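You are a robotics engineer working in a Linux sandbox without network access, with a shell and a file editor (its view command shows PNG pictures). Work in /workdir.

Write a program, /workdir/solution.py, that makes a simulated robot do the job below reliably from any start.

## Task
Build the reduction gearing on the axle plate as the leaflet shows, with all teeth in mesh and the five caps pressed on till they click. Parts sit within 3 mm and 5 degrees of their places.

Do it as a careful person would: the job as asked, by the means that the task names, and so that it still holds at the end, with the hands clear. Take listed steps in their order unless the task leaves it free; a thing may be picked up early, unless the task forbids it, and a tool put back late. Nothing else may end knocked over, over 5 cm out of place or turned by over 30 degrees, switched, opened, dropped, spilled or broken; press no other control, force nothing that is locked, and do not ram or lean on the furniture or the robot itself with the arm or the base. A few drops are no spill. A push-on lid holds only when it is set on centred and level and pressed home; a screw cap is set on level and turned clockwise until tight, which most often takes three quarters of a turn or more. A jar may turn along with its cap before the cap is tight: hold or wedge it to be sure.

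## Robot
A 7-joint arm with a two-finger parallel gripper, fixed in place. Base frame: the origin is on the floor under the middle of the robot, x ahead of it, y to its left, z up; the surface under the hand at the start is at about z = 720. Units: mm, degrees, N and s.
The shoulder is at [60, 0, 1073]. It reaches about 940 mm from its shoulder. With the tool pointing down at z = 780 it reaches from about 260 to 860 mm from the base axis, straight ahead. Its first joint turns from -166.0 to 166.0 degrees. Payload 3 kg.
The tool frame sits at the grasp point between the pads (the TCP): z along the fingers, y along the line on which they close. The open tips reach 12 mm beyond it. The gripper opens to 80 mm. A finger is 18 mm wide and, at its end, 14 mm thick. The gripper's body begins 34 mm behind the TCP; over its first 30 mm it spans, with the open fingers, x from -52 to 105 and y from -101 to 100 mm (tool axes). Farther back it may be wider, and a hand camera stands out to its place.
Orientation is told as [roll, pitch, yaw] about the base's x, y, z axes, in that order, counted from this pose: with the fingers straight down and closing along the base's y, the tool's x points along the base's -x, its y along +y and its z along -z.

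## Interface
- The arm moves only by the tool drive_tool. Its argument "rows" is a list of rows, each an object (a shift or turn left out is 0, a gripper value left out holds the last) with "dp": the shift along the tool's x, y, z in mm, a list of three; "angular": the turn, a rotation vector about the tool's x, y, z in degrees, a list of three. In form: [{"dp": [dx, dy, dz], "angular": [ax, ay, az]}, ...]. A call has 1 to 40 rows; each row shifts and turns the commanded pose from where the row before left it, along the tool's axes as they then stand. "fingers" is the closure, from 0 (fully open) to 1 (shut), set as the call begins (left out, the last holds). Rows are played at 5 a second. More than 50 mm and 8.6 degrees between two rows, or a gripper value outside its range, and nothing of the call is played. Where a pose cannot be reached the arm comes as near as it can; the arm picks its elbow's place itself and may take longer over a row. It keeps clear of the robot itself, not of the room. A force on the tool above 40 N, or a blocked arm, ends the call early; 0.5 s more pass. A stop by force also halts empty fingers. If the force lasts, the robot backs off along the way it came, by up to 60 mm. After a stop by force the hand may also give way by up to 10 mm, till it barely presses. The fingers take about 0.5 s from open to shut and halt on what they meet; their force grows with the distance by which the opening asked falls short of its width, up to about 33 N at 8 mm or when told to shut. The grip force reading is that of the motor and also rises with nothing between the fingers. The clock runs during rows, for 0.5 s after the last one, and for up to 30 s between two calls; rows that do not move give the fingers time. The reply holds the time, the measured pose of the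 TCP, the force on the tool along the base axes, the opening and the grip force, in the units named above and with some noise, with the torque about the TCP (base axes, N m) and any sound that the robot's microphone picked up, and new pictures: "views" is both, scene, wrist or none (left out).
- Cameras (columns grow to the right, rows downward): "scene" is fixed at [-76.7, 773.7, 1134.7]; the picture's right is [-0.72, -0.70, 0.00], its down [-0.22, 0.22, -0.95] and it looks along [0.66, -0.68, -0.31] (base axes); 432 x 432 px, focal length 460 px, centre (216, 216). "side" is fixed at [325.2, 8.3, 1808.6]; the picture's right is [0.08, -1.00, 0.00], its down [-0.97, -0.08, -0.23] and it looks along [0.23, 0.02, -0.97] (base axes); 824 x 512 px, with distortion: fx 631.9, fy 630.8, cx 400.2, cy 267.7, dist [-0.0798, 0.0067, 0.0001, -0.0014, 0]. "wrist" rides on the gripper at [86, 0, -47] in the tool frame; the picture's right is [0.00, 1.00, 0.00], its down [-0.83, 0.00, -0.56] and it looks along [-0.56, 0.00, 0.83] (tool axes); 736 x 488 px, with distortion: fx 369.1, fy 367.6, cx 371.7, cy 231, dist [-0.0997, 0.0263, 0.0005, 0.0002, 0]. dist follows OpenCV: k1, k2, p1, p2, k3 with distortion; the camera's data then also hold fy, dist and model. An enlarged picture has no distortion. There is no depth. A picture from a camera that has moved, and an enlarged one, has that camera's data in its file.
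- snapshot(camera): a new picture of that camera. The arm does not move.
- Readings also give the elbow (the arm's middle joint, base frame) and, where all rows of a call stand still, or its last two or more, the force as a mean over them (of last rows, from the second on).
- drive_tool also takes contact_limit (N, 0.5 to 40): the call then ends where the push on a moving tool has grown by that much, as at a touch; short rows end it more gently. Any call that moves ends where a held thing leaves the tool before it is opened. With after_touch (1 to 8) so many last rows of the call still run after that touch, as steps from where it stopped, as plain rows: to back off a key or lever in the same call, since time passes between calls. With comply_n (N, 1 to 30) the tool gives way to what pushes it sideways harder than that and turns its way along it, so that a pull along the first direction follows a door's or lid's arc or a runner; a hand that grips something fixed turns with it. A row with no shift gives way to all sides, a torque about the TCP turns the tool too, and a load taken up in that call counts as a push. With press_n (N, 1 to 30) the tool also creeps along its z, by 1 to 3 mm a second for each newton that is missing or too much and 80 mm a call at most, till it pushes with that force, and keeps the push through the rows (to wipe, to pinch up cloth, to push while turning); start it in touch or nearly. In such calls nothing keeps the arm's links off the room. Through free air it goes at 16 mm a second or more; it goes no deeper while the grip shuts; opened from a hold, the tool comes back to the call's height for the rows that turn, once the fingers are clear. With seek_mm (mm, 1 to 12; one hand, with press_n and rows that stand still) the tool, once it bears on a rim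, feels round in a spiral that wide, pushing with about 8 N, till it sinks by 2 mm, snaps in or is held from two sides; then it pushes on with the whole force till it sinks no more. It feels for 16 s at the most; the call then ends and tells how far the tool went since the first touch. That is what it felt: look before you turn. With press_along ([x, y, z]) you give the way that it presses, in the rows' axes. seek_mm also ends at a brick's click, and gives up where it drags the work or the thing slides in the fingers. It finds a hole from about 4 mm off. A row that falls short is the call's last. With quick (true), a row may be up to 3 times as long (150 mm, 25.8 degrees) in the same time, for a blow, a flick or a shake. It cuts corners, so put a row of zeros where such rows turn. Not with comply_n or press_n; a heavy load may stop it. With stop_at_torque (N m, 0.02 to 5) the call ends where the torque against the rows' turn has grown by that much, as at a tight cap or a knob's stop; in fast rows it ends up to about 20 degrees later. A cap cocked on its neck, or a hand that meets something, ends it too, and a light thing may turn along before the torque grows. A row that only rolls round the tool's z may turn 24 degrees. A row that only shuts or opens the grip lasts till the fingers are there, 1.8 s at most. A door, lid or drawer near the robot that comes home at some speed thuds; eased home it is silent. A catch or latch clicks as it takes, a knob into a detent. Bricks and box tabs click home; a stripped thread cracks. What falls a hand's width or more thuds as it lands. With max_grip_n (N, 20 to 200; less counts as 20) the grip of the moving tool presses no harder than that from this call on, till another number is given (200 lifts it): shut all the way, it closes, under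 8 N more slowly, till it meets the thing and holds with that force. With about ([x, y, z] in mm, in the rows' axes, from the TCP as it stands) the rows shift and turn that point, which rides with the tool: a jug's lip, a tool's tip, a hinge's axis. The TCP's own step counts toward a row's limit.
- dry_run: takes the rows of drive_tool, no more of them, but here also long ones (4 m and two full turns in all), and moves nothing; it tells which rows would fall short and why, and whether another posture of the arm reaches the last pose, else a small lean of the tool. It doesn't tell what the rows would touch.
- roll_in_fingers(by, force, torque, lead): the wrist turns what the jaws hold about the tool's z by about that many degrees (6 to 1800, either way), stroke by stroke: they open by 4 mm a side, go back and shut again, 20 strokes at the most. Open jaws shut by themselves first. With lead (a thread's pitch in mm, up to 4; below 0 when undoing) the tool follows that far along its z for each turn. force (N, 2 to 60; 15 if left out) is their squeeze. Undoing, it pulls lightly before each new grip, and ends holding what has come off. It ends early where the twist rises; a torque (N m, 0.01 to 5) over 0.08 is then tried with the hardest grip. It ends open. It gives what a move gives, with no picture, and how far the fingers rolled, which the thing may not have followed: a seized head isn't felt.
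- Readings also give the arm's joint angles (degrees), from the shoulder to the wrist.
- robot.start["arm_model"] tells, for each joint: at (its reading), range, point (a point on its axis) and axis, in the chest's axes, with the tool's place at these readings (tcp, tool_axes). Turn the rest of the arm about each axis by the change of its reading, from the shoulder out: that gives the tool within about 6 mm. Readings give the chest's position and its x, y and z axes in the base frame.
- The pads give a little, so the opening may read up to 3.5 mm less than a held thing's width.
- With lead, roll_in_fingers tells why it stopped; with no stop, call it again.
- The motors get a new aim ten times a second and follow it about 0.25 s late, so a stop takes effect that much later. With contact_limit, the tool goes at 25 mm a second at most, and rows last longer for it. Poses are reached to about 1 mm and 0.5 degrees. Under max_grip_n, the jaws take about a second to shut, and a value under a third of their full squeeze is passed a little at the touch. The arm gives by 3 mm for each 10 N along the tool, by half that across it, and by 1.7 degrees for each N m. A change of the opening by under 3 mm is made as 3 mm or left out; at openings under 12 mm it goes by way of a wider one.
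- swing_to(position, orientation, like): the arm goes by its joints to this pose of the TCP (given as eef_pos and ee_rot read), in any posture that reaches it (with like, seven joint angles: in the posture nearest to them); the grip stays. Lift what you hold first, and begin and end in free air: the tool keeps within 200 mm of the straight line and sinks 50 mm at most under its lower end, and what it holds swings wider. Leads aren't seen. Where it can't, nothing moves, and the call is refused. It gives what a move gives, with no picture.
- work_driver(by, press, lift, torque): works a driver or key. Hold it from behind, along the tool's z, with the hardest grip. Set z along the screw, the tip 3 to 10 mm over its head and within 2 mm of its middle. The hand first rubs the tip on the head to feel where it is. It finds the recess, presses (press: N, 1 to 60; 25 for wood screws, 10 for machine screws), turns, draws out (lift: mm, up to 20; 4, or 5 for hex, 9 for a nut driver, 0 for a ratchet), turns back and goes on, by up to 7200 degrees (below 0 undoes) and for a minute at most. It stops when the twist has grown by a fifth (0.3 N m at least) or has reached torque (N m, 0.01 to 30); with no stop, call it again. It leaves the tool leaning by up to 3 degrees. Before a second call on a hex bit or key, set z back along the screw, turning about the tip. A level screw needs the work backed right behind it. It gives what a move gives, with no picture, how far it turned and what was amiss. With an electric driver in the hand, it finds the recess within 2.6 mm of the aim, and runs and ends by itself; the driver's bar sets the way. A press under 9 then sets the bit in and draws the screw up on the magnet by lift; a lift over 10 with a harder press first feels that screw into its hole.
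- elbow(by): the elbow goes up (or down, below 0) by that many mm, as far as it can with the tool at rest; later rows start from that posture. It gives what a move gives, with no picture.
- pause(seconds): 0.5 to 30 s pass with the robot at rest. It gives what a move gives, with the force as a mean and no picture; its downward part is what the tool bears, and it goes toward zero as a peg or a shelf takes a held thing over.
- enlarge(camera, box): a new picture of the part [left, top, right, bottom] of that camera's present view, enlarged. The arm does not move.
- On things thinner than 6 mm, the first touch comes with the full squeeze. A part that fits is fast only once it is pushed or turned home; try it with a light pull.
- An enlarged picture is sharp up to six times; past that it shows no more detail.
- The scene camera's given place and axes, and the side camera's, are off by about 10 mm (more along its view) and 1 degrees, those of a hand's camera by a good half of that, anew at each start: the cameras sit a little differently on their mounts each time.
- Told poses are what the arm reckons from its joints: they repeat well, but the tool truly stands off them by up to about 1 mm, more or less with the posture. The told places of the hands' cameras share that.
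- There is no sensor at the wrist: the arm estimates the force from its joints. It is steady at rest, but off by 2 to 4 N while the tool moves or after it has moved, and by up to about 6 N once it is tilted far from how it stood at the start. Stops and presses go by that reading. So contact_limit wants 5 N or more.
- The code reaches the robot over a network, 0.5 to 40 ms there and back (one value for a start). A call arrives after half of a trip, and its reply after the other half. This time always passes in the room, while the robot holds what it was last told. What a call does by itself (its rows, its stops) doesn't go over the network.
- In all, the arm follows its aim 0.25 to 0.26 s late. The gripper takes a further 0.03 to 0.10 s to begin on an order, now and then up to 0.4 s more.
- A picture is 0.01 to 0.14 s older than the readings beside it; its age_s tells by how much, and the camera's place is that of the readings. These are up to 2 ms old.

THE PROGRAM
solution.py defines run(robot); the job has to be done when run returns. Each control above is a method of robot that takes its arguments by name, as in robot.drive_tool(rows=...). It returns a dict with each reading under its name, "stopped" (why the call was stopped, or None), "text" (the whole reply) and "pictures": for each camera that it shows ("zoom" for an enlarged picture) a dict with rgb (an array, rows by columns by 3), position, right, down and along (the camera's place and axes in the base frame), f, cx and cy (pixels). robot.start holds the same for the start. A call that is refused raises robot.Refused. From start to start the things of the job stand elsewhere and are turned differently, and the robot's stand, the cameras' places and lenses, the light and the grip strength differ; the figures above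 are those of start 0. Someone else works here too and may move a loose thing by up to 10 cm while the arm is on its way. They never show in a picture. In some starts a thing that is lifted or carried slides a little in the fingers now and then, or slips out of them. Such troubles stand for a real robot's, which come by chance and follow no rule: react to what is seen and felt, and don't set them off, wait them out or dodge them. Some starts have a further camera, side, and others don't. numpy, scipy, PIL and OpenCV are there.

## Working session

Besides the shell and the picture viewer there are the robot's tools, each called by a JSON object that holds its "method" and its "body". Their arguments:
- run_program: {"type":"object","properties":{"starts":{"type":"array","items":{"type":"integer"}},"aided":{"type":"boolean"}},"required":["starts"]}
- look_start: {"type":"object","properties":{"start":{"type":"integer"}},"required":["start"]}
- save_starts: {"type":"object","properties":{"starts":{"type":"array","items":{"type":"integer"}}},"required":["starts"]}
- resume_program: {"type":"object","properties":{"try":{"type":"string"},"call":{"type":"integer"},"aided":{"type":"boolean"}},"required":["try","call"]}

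Start 0 reads:
time_s: 0.0
eef_pos: [402.0, 389.3, 1038.7]
ee_rot: [0.0, 0.0, 0.0]
wrist_force: [0.0, 0.0, 0.0]
moment: [0.0, 0.0, 0.0]
grip_width: 80.0
gripper_force: 0.1
joint angles: [47.5, -2.9, 1.3, 127.1, 0.0, 55.8, 48.7]
elbow: [103.0, 49.9, 1393.1]
chest position: [-0.1, 0.1, 1072.9]
chest axes: [[1.0, 0.0, 0.0], [0.0, 1.0, 0.0], [0.0, 0.0, 1.0]]
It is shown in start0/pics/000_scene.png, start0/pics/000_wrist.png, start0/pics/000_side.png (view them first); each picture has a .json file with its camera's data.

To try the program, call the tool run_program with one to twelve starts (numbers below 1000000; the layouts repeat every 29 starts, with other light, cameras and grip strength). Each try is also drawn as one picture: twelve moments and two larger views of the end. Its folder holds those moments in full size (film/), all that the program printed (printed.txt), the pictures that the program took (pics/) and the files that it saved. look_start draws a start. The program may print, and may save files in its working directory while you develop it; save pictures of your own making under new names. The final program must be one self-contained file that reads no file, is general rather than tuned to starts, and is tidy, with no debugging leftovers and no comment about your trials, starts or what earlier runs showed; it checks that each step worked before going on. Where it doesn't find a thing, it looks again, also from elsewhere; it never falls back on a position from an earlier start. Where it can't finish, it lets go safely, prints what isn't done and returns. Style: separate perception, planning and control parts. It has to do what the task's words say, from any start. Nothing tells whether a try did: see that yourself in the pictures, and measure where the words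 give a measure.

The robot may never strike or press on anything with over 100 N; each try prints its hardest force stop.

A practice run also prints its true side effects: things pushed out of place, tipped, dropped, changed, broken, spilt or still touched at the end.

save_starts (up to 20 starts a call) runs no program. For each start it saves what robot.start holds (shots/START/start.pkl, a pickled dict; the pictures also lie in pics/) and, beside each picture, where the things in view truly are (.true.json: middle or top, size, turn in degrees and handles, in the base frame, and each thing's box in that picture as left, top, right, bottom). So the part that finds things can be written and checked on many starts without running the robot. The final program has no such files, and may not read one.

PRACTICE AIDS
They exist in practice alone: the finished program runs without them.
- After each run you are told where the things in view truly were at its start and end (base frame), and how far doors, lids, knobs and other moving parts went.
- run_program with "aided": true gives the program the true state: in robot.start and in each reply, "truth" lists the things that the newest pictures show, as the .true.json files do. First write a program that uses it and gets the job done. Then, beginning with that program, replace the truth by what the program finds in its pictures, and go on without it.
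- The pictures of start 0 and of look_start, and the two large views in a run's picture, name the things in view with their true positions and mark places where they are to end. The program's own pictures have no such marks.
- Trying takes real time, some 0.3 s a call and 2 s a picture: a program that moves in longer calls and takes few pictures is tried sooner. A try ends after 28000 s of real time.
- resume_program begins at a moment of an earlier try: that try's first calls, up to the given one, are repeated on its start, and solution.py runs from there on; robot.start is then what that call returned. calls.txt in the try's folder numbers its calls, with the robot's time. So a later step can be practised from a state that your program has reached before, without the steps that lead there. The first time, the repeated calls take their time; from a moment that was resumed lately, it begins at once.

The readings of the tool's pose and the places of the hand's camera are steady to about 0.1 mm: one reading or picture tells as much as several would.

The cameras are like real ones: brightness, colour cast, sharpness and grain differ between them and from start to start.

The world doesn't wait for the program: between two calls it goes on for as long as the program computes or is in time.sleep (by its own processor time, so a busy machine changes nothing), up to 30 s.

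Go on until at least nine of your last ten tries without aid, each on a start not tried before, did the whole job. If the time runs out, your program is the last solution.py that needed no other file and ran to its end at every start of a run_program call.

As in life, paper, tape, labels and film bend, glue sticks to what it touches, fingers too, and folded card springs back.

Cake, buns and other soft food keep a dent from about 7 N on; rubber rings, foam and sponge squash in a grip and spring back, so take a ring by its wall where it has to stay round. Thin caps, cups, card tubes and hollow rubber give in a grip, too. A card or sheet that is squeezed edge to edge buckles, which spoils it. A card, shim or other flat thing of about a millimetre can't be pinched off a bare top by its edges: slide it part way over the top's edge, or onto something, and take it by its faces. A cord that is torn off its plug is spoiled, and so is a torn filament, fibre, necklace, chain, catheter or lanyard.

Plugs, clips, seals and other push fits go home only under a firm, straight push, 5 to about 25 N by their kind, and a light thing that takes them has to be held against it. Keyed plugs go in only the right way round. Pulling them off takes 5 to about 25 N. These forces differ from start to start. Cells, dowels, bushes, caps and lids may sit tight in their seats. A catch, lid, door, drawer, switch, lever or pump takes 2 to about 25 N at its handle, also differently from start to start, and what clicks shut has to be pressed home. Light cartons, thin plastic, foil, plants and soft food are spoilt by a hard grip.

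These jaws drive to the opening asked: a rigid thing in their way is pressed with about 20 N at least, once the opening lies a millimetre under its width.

```bash
cd /workdir; ls -laR . | head -50; cat start0/pics/*.json; nproc; free -g; python3 -c "import cv2, scipy, numpy; print(cv2.__version__, scipy.__version__, numpy.__version__)"
```

```text
.:
total 16
drwxr-xr-x  4 agent agent 4096 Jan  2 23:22 .
drwxr-xr-x 22 root  root  4096 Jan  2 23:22 ..
drwxr-xr-x  2 agent agent 4096 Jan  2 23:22 pics
drwxr-xr-x  3 agent agent 4096 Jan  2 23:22 start0

./pics:
total 8
drwxr-xr-x 2 agent agent 4096 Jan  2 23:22 .
drwxr-xr-x 4 agent agent 4096 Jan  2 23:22 ..

./start0:
total 12
drwxr-xr-x 3 agent agent 4096 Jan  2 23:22 .
drwxr-xr-x 4 agent agent 4096 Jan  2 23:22 ..
drwxr-xr-x 2 agent agent 4096 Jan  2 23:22 pics

./start0/pics:
total 1368
drwxr-xr-x 2 agent agent   4096 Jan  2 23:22 .
drwxr-xr-x 3 agent agent   4096 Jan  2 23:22 ..
-rw-r--r-- 1 agent agent    197 Jan  1  1970 000_scene.json
-rw-r--r-- 1 agent agent 311725 Jan  1  1970 000_scene.png
-rw-r--r-- 1 agent agent    273 Jan  1  1970 000_side.json
-rw-r--r-- 1 agent agent 508930 Jan  1  1970 000_side.png
-rw-r--r-- 1 agent agent    273 Jan  1  1970 000_wrist.json
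-rw-r--r-- 1 agent agent 549211 Jan  1  1970 000_wrist.png
{"position": [-76.7, 773.7, 1134.7], "right": [-0.7175, -0.6966, 0.0], "down": [-0.2157, 0.2221, -0.9509], "along": [0.6624, -0.6822, -0.3096], "f": 459.7, "cx": 216.0, "cy": 216.0, "age_s": 0.105}{"position": [325.2, 8.3, 1808.6], "right": [0.0824, -0.9966, 0.0], "down": [-0.9703, -0.0802, -0.2284], "along": [0.2276, 0.0188, -0.9736], "f": 631.9, "cx": 400.2, "cy": 267.7, "fy": 630.8, "dist": [-0.0798, 0.0067, 0.0001, -0.0014, 0], "model": "radial", "age_s": 0.084}{"position": [316.4, 389.1, 1085.6], "right": [-0.0001, 1.0, -0.0005], "down": [0.8273, 0.0003, 0.5618], "along": [0.5618, -0.0004, -0.8273], "f": 369.1, "cx": 371.7, "cy": 231.0, "fy": 367.6, "dist": [-0.0997, 0.0263, 0.0005, 0.0002, 0], "model": "radial", "age_s": 0.096}2
               total        used        free      shared  buff/cache   available
Mem:               3           0           3           0           0           3
Swap:              0           0           0
4.12.0 1.16.1 2.3.5
```

View /workdir/start0/pics/000_scene.png

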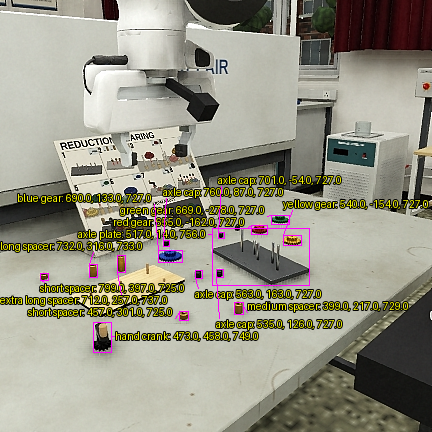

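View /workdir/start0/pics/000_wrist.png

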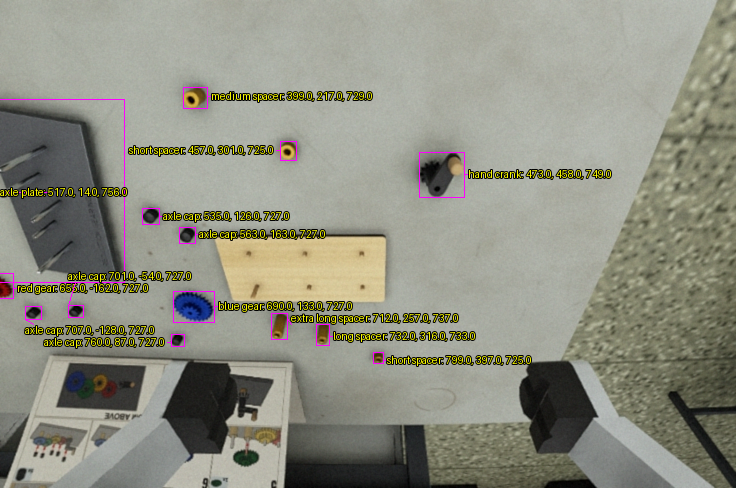

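View /workdir/start0/pics/000_side.png

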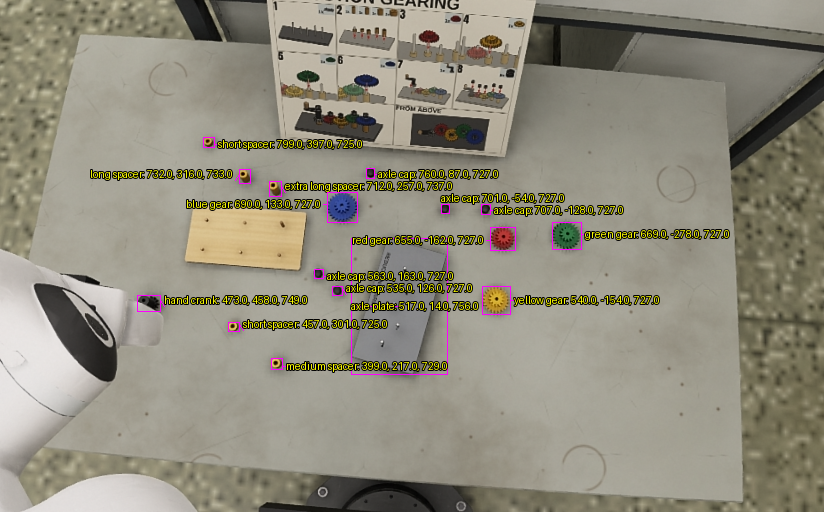

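{"method": "save_starts", "body": {"starts": [0,1,2,3,4,5,6,7,8,9,10,11,12,13,14]}}

```text
shots/0: start.pkl, pics/000_scene.true.json, pics/000_wrist.true.json, pics/000_side.true.json
shots/1: start.pkl, pics/000_scene.true.json, pics/000_wrist.true.json, pics/000_side.true.json
shots/2: start.pkl, pics/000_scene.true.json, pics/000_wrist.true.json, pics/000_side.true.json
shots/3: start.pkl, pics/000_scene.true.json, pics/000_wrist.true.json, pics/000_side.true.json
shots/4: start.pkl, pics/000_scene.true.json, pics/000_wrist.true.json, pics/000_side.true.json
shots/5: start.pkl, pics/000_scene.true.json, pics/000_wrist.true.json, pics/000_side.true.json
shots/6: start.pkl, pics/000_scene.true.json, pics/000_wrist.true.json, pics/000_side.true.json
shots/7: start.pkl, pics/000_scene.true.json, pics/000_wrist.true.json, pics/000_side.true.json
shots/8: start.pkl, pics/000_scene.true.json, pics/000_wrist.true.json, pics/000_side.true.json
shots/9: start.pkl, pics/000_scene.true.json, pics/000_wrist.true.json, pics/000_side.true.json
shots/10: start.pkl, pics/000_scene.true.json, pics/000_wrist.true.json, pics/000_side.true.json
shots/11: start.pkl, pics/000_scene.true.json, pics/000_wrist.true.json, pics/000_side.true.json
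shots/12: start.pkl, pics/000_scene.true.json, pics/000_wrist.true.json, pics/000_side.true.json
shots/13: start.pkl, pics/000_scene.true.json, pics/000_wrist.true.json, pics/000_side.true.json
shots/14: start.pkl, pics/000_scene.true.json, pics/000_wrist.true.json, pics/000_side.true.json
```

```bash
cd /workdir; cat > solution.py <<'E'
import pickle
def run(robot):
    s=robot.start
    print({k:v for k,v in s.items() if k!='pictures'})
    for box in ([265,0,405,90],[395,0,540,90],[270,50,410,160],[390,50,530,165]):
        r=robot.enlarge(camera='side',box=box)
        print(r['text'], {k:(v if k!='rgb' else v.shape) for k,v in r['pictures']['zoom'].items()})
    r=robot.enlarge(camera='scene',box=[50,120,210,270])
E
```

```text
(no output)
```

{"method": "run_program", "body": {"starts": [0], "aided": true}}

```text
start 0: the program ran to its end; ended at 0 s after 5 calls; force stops 0; side effects: none; picture: runs/002_start0/film.png
truly, at the start (base frame, mm): axle plate middle [517.0, 14.0, 756.0], turned 168.0 degrees; short spacer middle [457.0, 301.0, 725.0], turned 34.0 degrees; short spacer middle [799.0, 397.0, 725.0], turned 0.0 degrees; medium spacer middle [399.0, 217.0, 729.0], turned -32.0 degrees; long spacer middle [732.0, 316.0, 733.0], turned -176.0 degrees; extra long spacer middle [712.0, 257.0, 737.0], turned 126.0 degrees; hand crank middle [473.0, 458.0, 749.0], turned -24.0 degrees; red gear middle [655.0, -162.0, 727.0], turned 102.0 degrees; yellow gear middle [540.0, -154.0, 727.0], turned -30.0 degrees; green gear middle [669.0, -278.0, 727.0], turned -170.0 degrees; blue gear middle [690.0, 133.0, 727.0], turned 33.0 degrees; axle cap middle [563.0, 163.0, 727.0], turned -93.0 degrees; axle cap middle [760.0, 87.0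, 727.0], turned 95.0 degrees; axle cap middle [707.0, -128.0, 727.0], turned 36.0 degrees; axle cap middle [701.0, -54.0, 727.0], turned -43.0 degrees; axle cap middle [535.0, 126.0, 727.0], turned 49.0 degrees
truly, at the end (base frame, mm): axle plate middle [517.0, 14.0, 756.0], turned 168.0 degrees; short spacer middle [457.0, 301.0, 725.0], turned 34.0 degrees; short spacer middle [799.0, 397.0, 725.0], turned 0.0 degrees; medium spacer middle [399.0, 217.0, 729.0], turned -32.0 degrees; long spacer middle [732.0, 316.0, 733.0], turned -176.0 degrees; extra long spacer middle [712.0, 257.0, 737.0], turned 126.0 degrees; hand crank middle [473.0, 458.0, 749.0], turned -24.0 degrees; red gear middle [655.0, -162.0, 727.0], turned 102.0 degrees; yellow gear middle [540.0, -154.0, 727.0], turned -30.0 degrees; green gear middle [669.0, -278.0, 727.0], turned -170.0 degrees; blue gear middle [690.0, 133.0, 727.0], turned 33.0 degrees; axle cap middle [563.0, 163.0, 727.0], turned -93.0 degrees; axle cap middle [760.0, 87.0, 727.0], turned 95.0 degrees; axle cap middle [707.0, -128.0, 727.0], turned 36.0 degrees; axle cap middle [701.0, -54.0, 727.0], turned -43.0 degrees; axle cap middle [535.0, 126.0, 727.0], turned 49.0 degrees
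720.0, 734.0]}, {'name': 'axle cap', 'centre': [760.0, 87.0, 727.0], 'size': [15.0, 15.0, 14.0], 'yaw': 95.0, 'tilt': 0, 'foot_top_z': [720.0, 734.0]}, {'name': 'axle cap', 'centre': [707.0, -128.0, 727.0], 'size': [15.0, 15.0, 14.0], 'yaw': 36.0, 'tilt': 0, 'foot_top_z': [720.0, 734.0]}, {'name': 'axle cap', 'centre': [701.0, -54.0, 727.0], 'size': [15.0, 15.0, 14.0], 'yaw': -43.0, 'tilt': 0, 'foot_top_z': [720.0, 734.0]}, {'name': 'axle cap', 'centre': [535.0, 126.0, 727.0], 'size': [15.0, 15.0, 14.0], 'yaw': 49.0, 'tilt': 0, 'foot_top_z': [720.0, 734.0]}], 'arm_model': {'at': [47.46, -2.93, 1.25, 127.08, 0.03, 55.84, 48.7], 'range': [[-164.0, 164.0], [-99.0, 99.0], [-164.0, 164.0], [6.0, 174.0], [-164.0, 164.0], [-33.0, 179.0], [-209.0, 119.0]], 'point': [[60.0, 0.0, 0.0], [60.0, 0.0, 0.0], [49.1, -11.9, 315.6], [103.4, 50.0, 319.8], [343.8, 323.5, 172.5], [343.8, 323.5, 172.5], [402.0, 389.5, 65.5]], 'axis': [[0.0, 0.0, 1.0], [-0.7368, 0.6761, 0.0], [-0.0346, -0.0377, 0.9987], [-0.7514, 0.6599, -0.0011], [0.5466, 0.6214, -0.5614], [-0.7511, 0.6601, -0.0006], [0.0006, -0.0003, -1.0]], 'slides': [False, False, False, False, False, False, False], 'tcp': [402.0, 389.5, -34.5], 'tool_axes': [[-1.0, 0.0002, -0.0006], [0.0002, 1.0, -0.0003], [0.0006, -0.0003, -1.0]]}}
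5.44 times; it has an f, cx and cy of its own {'position': array([ 325.2,    8.3, 1808.6]), 'right': array([ 0.0824, -0.9966,  0.    ]), 'down': array([-0.9703, -0.0802, -0.2284]), 'along': array([ 0.2276,  0.0188, -0.9736]), 'f': 3440.6, 'cx': 772.6, 'cy': 1486.3, 'age_s': 0.091, 'rgb': (511, 824, 3)}
5.42 times; it has an f, cx and cy of its own {'position': array([ 325.2,    8.3, 1808.6]), 'right': array([ 0.0824, -0.9966,  0.    ]), 'down': array([-0.9703, -0.0802, -0.2284]), 'along': array([ 0.2276,  0.0188, -0.9736]), 'f': 3424.3, 'cx': 39.2, 'cy': 1481.7, 'age_s': 0.111, 'rgb': (511, 824, 3)}
4.53 times; it has an f, cx and cy of its own {'position': array([ 325.2,    8.3, 1808.6]), 'right': array([ 0.0824, -0.9966,  0.    ]), 'down': array([-0.9703, -0.0802, -0.2284]), 'along': array([ 0.2276,  0.0188, -0.9736]), 'f': 2863.5, 'cx': 687.6, 'cy': 1000.9, 'age_s': 0.097, 'rgb': (511, 824, 3)}
4.33 times; it has an f, cx and cy of its own {'position': array([ 325.2,    8.3, 1808.6]), 'right': array([ 0.0824, -0.9966,  0.    ]), 'down': array([-0.9703, -0.0802, -0.2284]), 'along': array([ 0.2276,  0.0188, -0.9736]), 'f': 2735.8, 'cx': 148.7, 'cy': 957.4, 'age_s': 0.084, 'rgb': (511, 824, 3)}
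```

```bash
cd /workdir; ls -R runs/002_start0; cat runs/002_start0/printed.txt | head -c 6000; echo; cat runs/002_start0/calls.txt; cat shots/0/pics/000_side.true.json | head -c 2500
```

```text
runs/002_start0:
calls.txt
film
film.png
pics
printed.txt
solution.py

runs/002_start0/film:
00_0s.png
01_0s.png
02_0s.png
03_0s.png
04_0s.png
05_0s.png
06_0s.png
07_0s.png
08_0s.png
09_0s.png
10_0s.png
11_0s.png

runs/002_start0/pics:
000_scene.json
000_scene.png
000_side.json
000_side.png
000_wrist.json
000_wrist.png
001_zoom.json
001_zoom.png
002_zoom.json
002_zoom.png
003_zoom.json
003_zoom.png
004_zoom.json
004_zoom.png
005_zoom.json
005_zoom.png
{'stopped': None, 'text': 'time_s: 0.0\neef_pos: [402.0, 389.3, 1038.7]\nee_rot: [0.0, 0.0, 0.0]\nwrist_force: [0.0, 0.0, 0.0]\nmoment: [0.0, 0.0, 0.0]\ngrip_width: 80.0\ngripper_force: 0.1\njoint angles: [47.5, -2.9, 1.3, 127.1, 0.0, 55.8, 48.7]\nelbow: [103.0, 49.9, 1393.1]\nchest position: [-0.1, 0.1, 1072.9]\nchest axes: [[1.0, 0.0, 0.0], [0.0, 1.0, 0.0], [0.0, 0.0, 1.0]]', 'time_s': 0.0, 'eef_pos': [402.0, 389.3, 1038.7], 'ee_rot': [0.0, 0.0, 0.0], 'wrist_force': [0.0, 0.0, 0.0], 'moment': [0.0, 0.0, 0.0], 'grip_width': 80.0, 'gripper_force': 0.1, 'joint angles': [47.5, -2.9, 1.3, 127.1, 0.0, 55.8, 48.7], 'elbow': [103.0, 49.9, 1393.1], 'chest position': [-0.1, 0.1, 1072.9], 'chest axes': [[1.0, 0.0, 0.0], [0.0, 1.0, 0.0], [0.0, 0.0, 1.0]], 'truth': [{'name': 'axle plate', 'centre': [517.0, 14.0, 756.0], 'size': [220.0, 110.0, 72.0], 'yaw': 168.0, 'tilt': 0, 'foot_top_z': [720.0, 792.0]}, {'name': 'short spacer', 'centre': [457.0, 301.0, 725.0], 'size': [16.0, 16.0, 10.0], 'yaw': 34.0, 'tilt': 0, 'foot_top_z': [720.0, 730.0]}, {'name': 'short spacer', 'centre': [799.0, 397.0, 725.0], 'size': [16.0, 16.0, 10.0], 'yaw': 0.0, 'tilt':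 0, 'foot_top_z': [720.0, 730.0]}, {'name': 'medium spacer', 'centre': [399.0, 217.0, 729.0], 'size': [16.0, 16.0, 18.0], 'yaw': -32.0, 'tilt': 0, 'foot_top_z': [720.0, 738.0]}, {'name': 'long spacer', 'centre': [732.0, 316.0, 733.0], 'size': [16.0, 16.0, 26.0], 'yaw': -176.0, 'tilt': 0, 'foot_top_z': [720.0, 746.0]}, {'name': 'extra long spacer', 'centre': [712.0, 257.0, 737.0], 'size': [16.0, 16.0, 34.0], 'yaw': 126.0, 'tilt': 0, 'foot_top_z': [720.0, 754.0]}, {'name': 'hand crank', 'centre': [473.0, 458.0, 749.0], 'size': [53.0, 28.0, 58.0], 'yaw': -24.0, 'tilt': 0, 'foot_top_z': [720.0, 778.0]}, {'name': 'red gear', 'centre': [655.0, -162.0, 727.0], 'size': [44.0, 44.0, 15.0], 'yaw': 102.0, 'tilt': 0, 'foot_top_z': [720.0, 735.0]}, {'name': 'yellow gear', 'centre': [540.0, -154.0, 727.0], 'size': [48.0, 47.0, 15.0], 'yaw': -30.0, 'tilt': 0, 'foot_top_z': [720.0, 735.0]}, {'name': 'green gear', 'centre': [669.0, -278.0, 727.0], 'size': [52.0, 52.0, 15.0], 'yaw': -170.0, 'tilt': 0, 'foot_top_z': [720.0, 735.0]}, {'name': 'blue gear', 'centre': [690.0, 133.0, 727.0], 'size': [56.0, 56.0, 15.0], 'yaw': 33.0, 'tilt': 0, 'foot_top_z': [720.0, 735.0]}, {'name': 'axle cap', 'centre': [563.0, 163.0, 727.0], 'size': [15.0, 15.0, 14.0], 'yaw': -93.0, 'tilt': 0, 'foot_top_z': [720.0, 734.0]}, {'name': 'axle cap', 'centre': [760.0, 87.0, 727.0], 'size': [15.0, 15.0, 14.0], 'yaw': 95.0, 'tilt': 0, 'foot_top_z': [720.0, 734.0]}, {'name': 'axle cap', 'centre': [707.0, -128.0, 727.0], 'size': [15.0, 15.0, 14.0], 'yaw': 36.0, 'tilt': 0, 'foot_top_z': [720.0, 734.0]}, {'name': 'axle cap', 'centre': [701.0, -54.0, 727.0], 'size': [15.0, 15.0, 14.0], 'yaw': -43.0, 'tilt': 0, 'foot_top_z': [720.0, 734.0]}, {'name': 'axle cap', 'centre': [535.0, 126.0, 727.0], 'size': [15.0, 15.0, 14.0], 'yaw':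 49.0, 'tilt': 0, 'foot_top_z': [720.0, 734.0]}], 'arm_model': {'at': [47.46, -2.93, 1.25, 127.08, 0.03, 55.84, 48.7], 'range': [[-164.0, 164.0], [-99.0, 99.0], [-164.0, 164.0], [6.0, 174.0], [-164.0, 164.0], [-33.0, 179.0], [-209.0, 119.0]], 'point': [[60.0, 0.0, 0.0], [60.0, 0.0, 0.0], [49.1, -11.9, 315.6], [103.4, 50.0, 319.8], [343.8, 323.5, 172.5], [343.8, 323.5, 172.5], [402.0, 389.5, 65.5]], 'axis': [[0.0, 0.0, 1.0], [-0.7368, 0.6761, 0.0], [-0.0346, -0.0377, 0.9987], [-0.7514, 0.6599, -0.0011], [0.5466, 0.6214, -0.5614], [-0.7511, 0.6601, -0.0006], [0.0006, -0.0003, -1.0]], 'slides': [False, False, False, False, False, False, False], 'tcp': [402.0, 389.5, -34.5], 'tool_axes': [[-1.0, 0.0002, -0.0006], [0.0002, 1.0, -0.0003], [0.0006, -0.0003, -1.0]]}}
5.44 times; it has an f, cx and cy of its own {'position': array([ 325.2,    8.3, 1808.6]), 'right': array([ 0.0824, -0.9966,  0.    ]), 'down': array([-0.9703, -0.0802, -0.2284]), 'along': array([ 0.2276,  0.0188, -0.9736]), 'f': 3440.6, 'cx': 772.6, 'cy': 1486.3, 'age_s': 0.091, 'rgb': (511, 824, 3)}
5.42 times; it has an f, cx and cy of its own {'position': array([ 325.2,    8.3, 1808.6]), 'right': array([ 0.0824, -0.9966,  0.    ]), 'down': array([-0.9703, -0.0802, -0.2284]), 'along': array([ 0.2276,  0.0188, -0.9736]), 'f': 3424.3, 'cx': 39.2, 'cy': 1481.7, 'age_s': 0.111, 'rgb': (511, 824, 3)}
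4.53 times; it has an f, cx and cy of its own {'position': array([ 325.2,    8.3, 1808.6]), 'right': array([ 0.0824, -0.9966,  0.    ]), 'down': array([-0.9703, -0.0802, -0.2284]), 'along': array([ 0.2276,  0.0188, -0.9736]), 'f': 2863.5, 'cx': 687.6, 'cy': 1000.9, 'age_s': 0.097, 'rgb': (511, 824, 3)}
4.33 times; it has an f, cx and cy of its own {'position': array([ 325.2,    8.3, 1808.6]), 'right': array([ 0.0824, -0.9966,  0.    ]), 'down': array([-0.9703, -0.0802, -0.2284]), 'along': array([ 0.2276,  0.0188, -0.9736]), 'f': 2735.8, 'cx': 148.7, 'cy': 957.4, 'age_s': 0.084, 'rgb': (511, 824, 3)}

1 0.0 s enlarge
2 0.1 s enlarge
3 0.1 s enlarge
4 0.1 s enlarge
5 0.1 s enlarge
{"time_s": 0.0, "things": [{"name": "axle plate", "centre": [517.0, 14.0, 756.0], "size": [220.0, 110.0, 72.0], "yaw": 168.0, "tilt": 0, "foot_top_z": [720.0, 792.0], "box": [351, 238, 447, 374]}, {"name": "short spacer", "centre": [457.0, 301.0, 725.0], "size": [16.0, 16.0, 10.0], "yaw": 34.0, "tilt": 0, "foot_top_z": [720.0, 730.0], "box": [228, 322, 239, 331]}, {"name": "short spacer", "centre": [799.0, 397.0, 725.0], "size": [16.0, 16.0, 10.0], "yaw": 0.0, "tilt": 0, "foot_top_z": [720.0, 730.0], "box": [203, 137, 214, 147]}, {"name": "medium spacer", "centre": [399.0, 217.0, 729.0], "size": [16.0, 16.0, 18.0], "yaw": -32.0, "tilt": 0, "foot_top_z": [720.0, 738.0], "box": [271, 358, 282, 369]}, {"name": "long spacer", "centre": [732.0, 316.0, 733.0], "size": [16.0, 16.0, 26.0], "yaw": -176.0, "tilt": 0, "foot_top_z": [720.0, 746.0], "box": [239, 169, 250, 183]}, {"name": "extra long spacer", "centre": [712.0, 257.0, 737.0], "size": [16.0, 16.0, 34.0], "yaw": 126.0, "tilt": 0, "foot_top_z": [720.0, 754.0], "box": [269, 181, 281, 196]}, {"name": "hand crank", "centre": [473.0, 458.0, 749.0], "size":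 [53.0, 28.0, 58.0], "yaw": -24.0, "tilt": 0, "foot_top_z": [720.0, 778.0], "box": [137, 295, 160, 311]}, {"name": "red gear", "centre": [655.0, -162.0, 727.0], "size": [44.0, 44.0, 15.0], "yaw": 102.0, "tilt": 0, "foot_top_z": [720.0, 735.0], "box": [490, 227, 515, 250]}, {"name": "yellow gear", "centre": [540.0, -154.0, 727.0], "size": [48.0, 47.0, 15.0], "yaw": -30.0, "tilt": 0, "foot_top_z": [720.0, 735.0], "box": [482, 286, 510, 314]}, {"name": "green gear", "centre": [669.0, -278.0, 727.0], "size": [52.0, 52.0, 15.0], "yaw": -170.0, "tilt": 0, "foot_top_z": [720.0, 735.0], "box": [552, 222, 581, 249]}, {"name": "blue gear", "centre": [690.0, 133.0, 727.0], "size": [56.0, 56.0, 15.0], "yaw": 33.0, "tilt": 0, "foot_top_z": [720.0, 735.0], "box": [327, 192, 357, 222]}, {"name": "axle cap", "centre": [563.0, 163.0, 727.0], "size": [15.0, 15.0, 14.0], "yaw": -93.0, "tilt": 0, "foot_top_z": [720.0, 734.0], "box": [314, 269, 323, 278]}, {"name": "axle cap", "centre": [760.0, 87.0, 727.0], "size": [15.0, 15.0, 14.0], "yaw": 95.0, "tilt": 0, "foot_top_z": [720.0, 734.0], "box": [366, 168, 374, 178]}, {"name": "axle cap", "centre": [707.0, -128.0, 727.0], "size": [15.0, 15.0, 14.0], "yaw": 36.0, "tilt": 0, "foot_top_z": [720.0, 734.0], "box": [481, 204, 490, 214]}, {"name": "axle cap", "centre": [701.0, -54.0, 727.0], "size": [15.0, 15.0, 14.0], "yaw": -43.0, "til
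```

```bash
cd /workdir; cat > mont.py <<'E'
import sys
from PIL import Image, ImageDraw
def mont(out, files, cols=2, scale=1.0):
    ims=[Image.open(f).convert('RGB') for f in files]
    ims=[i.resize((int(i.width*scale),int(i.height*scale)),Image.LANCZOS) for i in ims]
    w=max(i.width for i in ims);h=max(i.height for i in ims)
    rows=(len(ims)+cols-1)//cols
    m=Image.new('RGB',(w*cols,h*rows))
    for k,i in enumerate(ims):
        ImageDraw.Draw(i).text((3,3),files[k][-34:],fill=(255,0,255))
        m.paste(i,((k%cols)*w,(k//cols)*h))
    m.save(out)
if __name__=='__main__':
    mont(sys.argv[1],sys.argv[4:],int(sys.argv[2]),float(sys.argv[3]))
E
python3 mont.py pics/a.png 2 1 runs/002_start0/pics/00[1-4]_zoom.png
python3 mont.py pics/b.png 3 0.75 shots/{1,2,3,4,5,6,7,8,9,10,11,12}/pics/000_side.png
```

```text
(no output)
```

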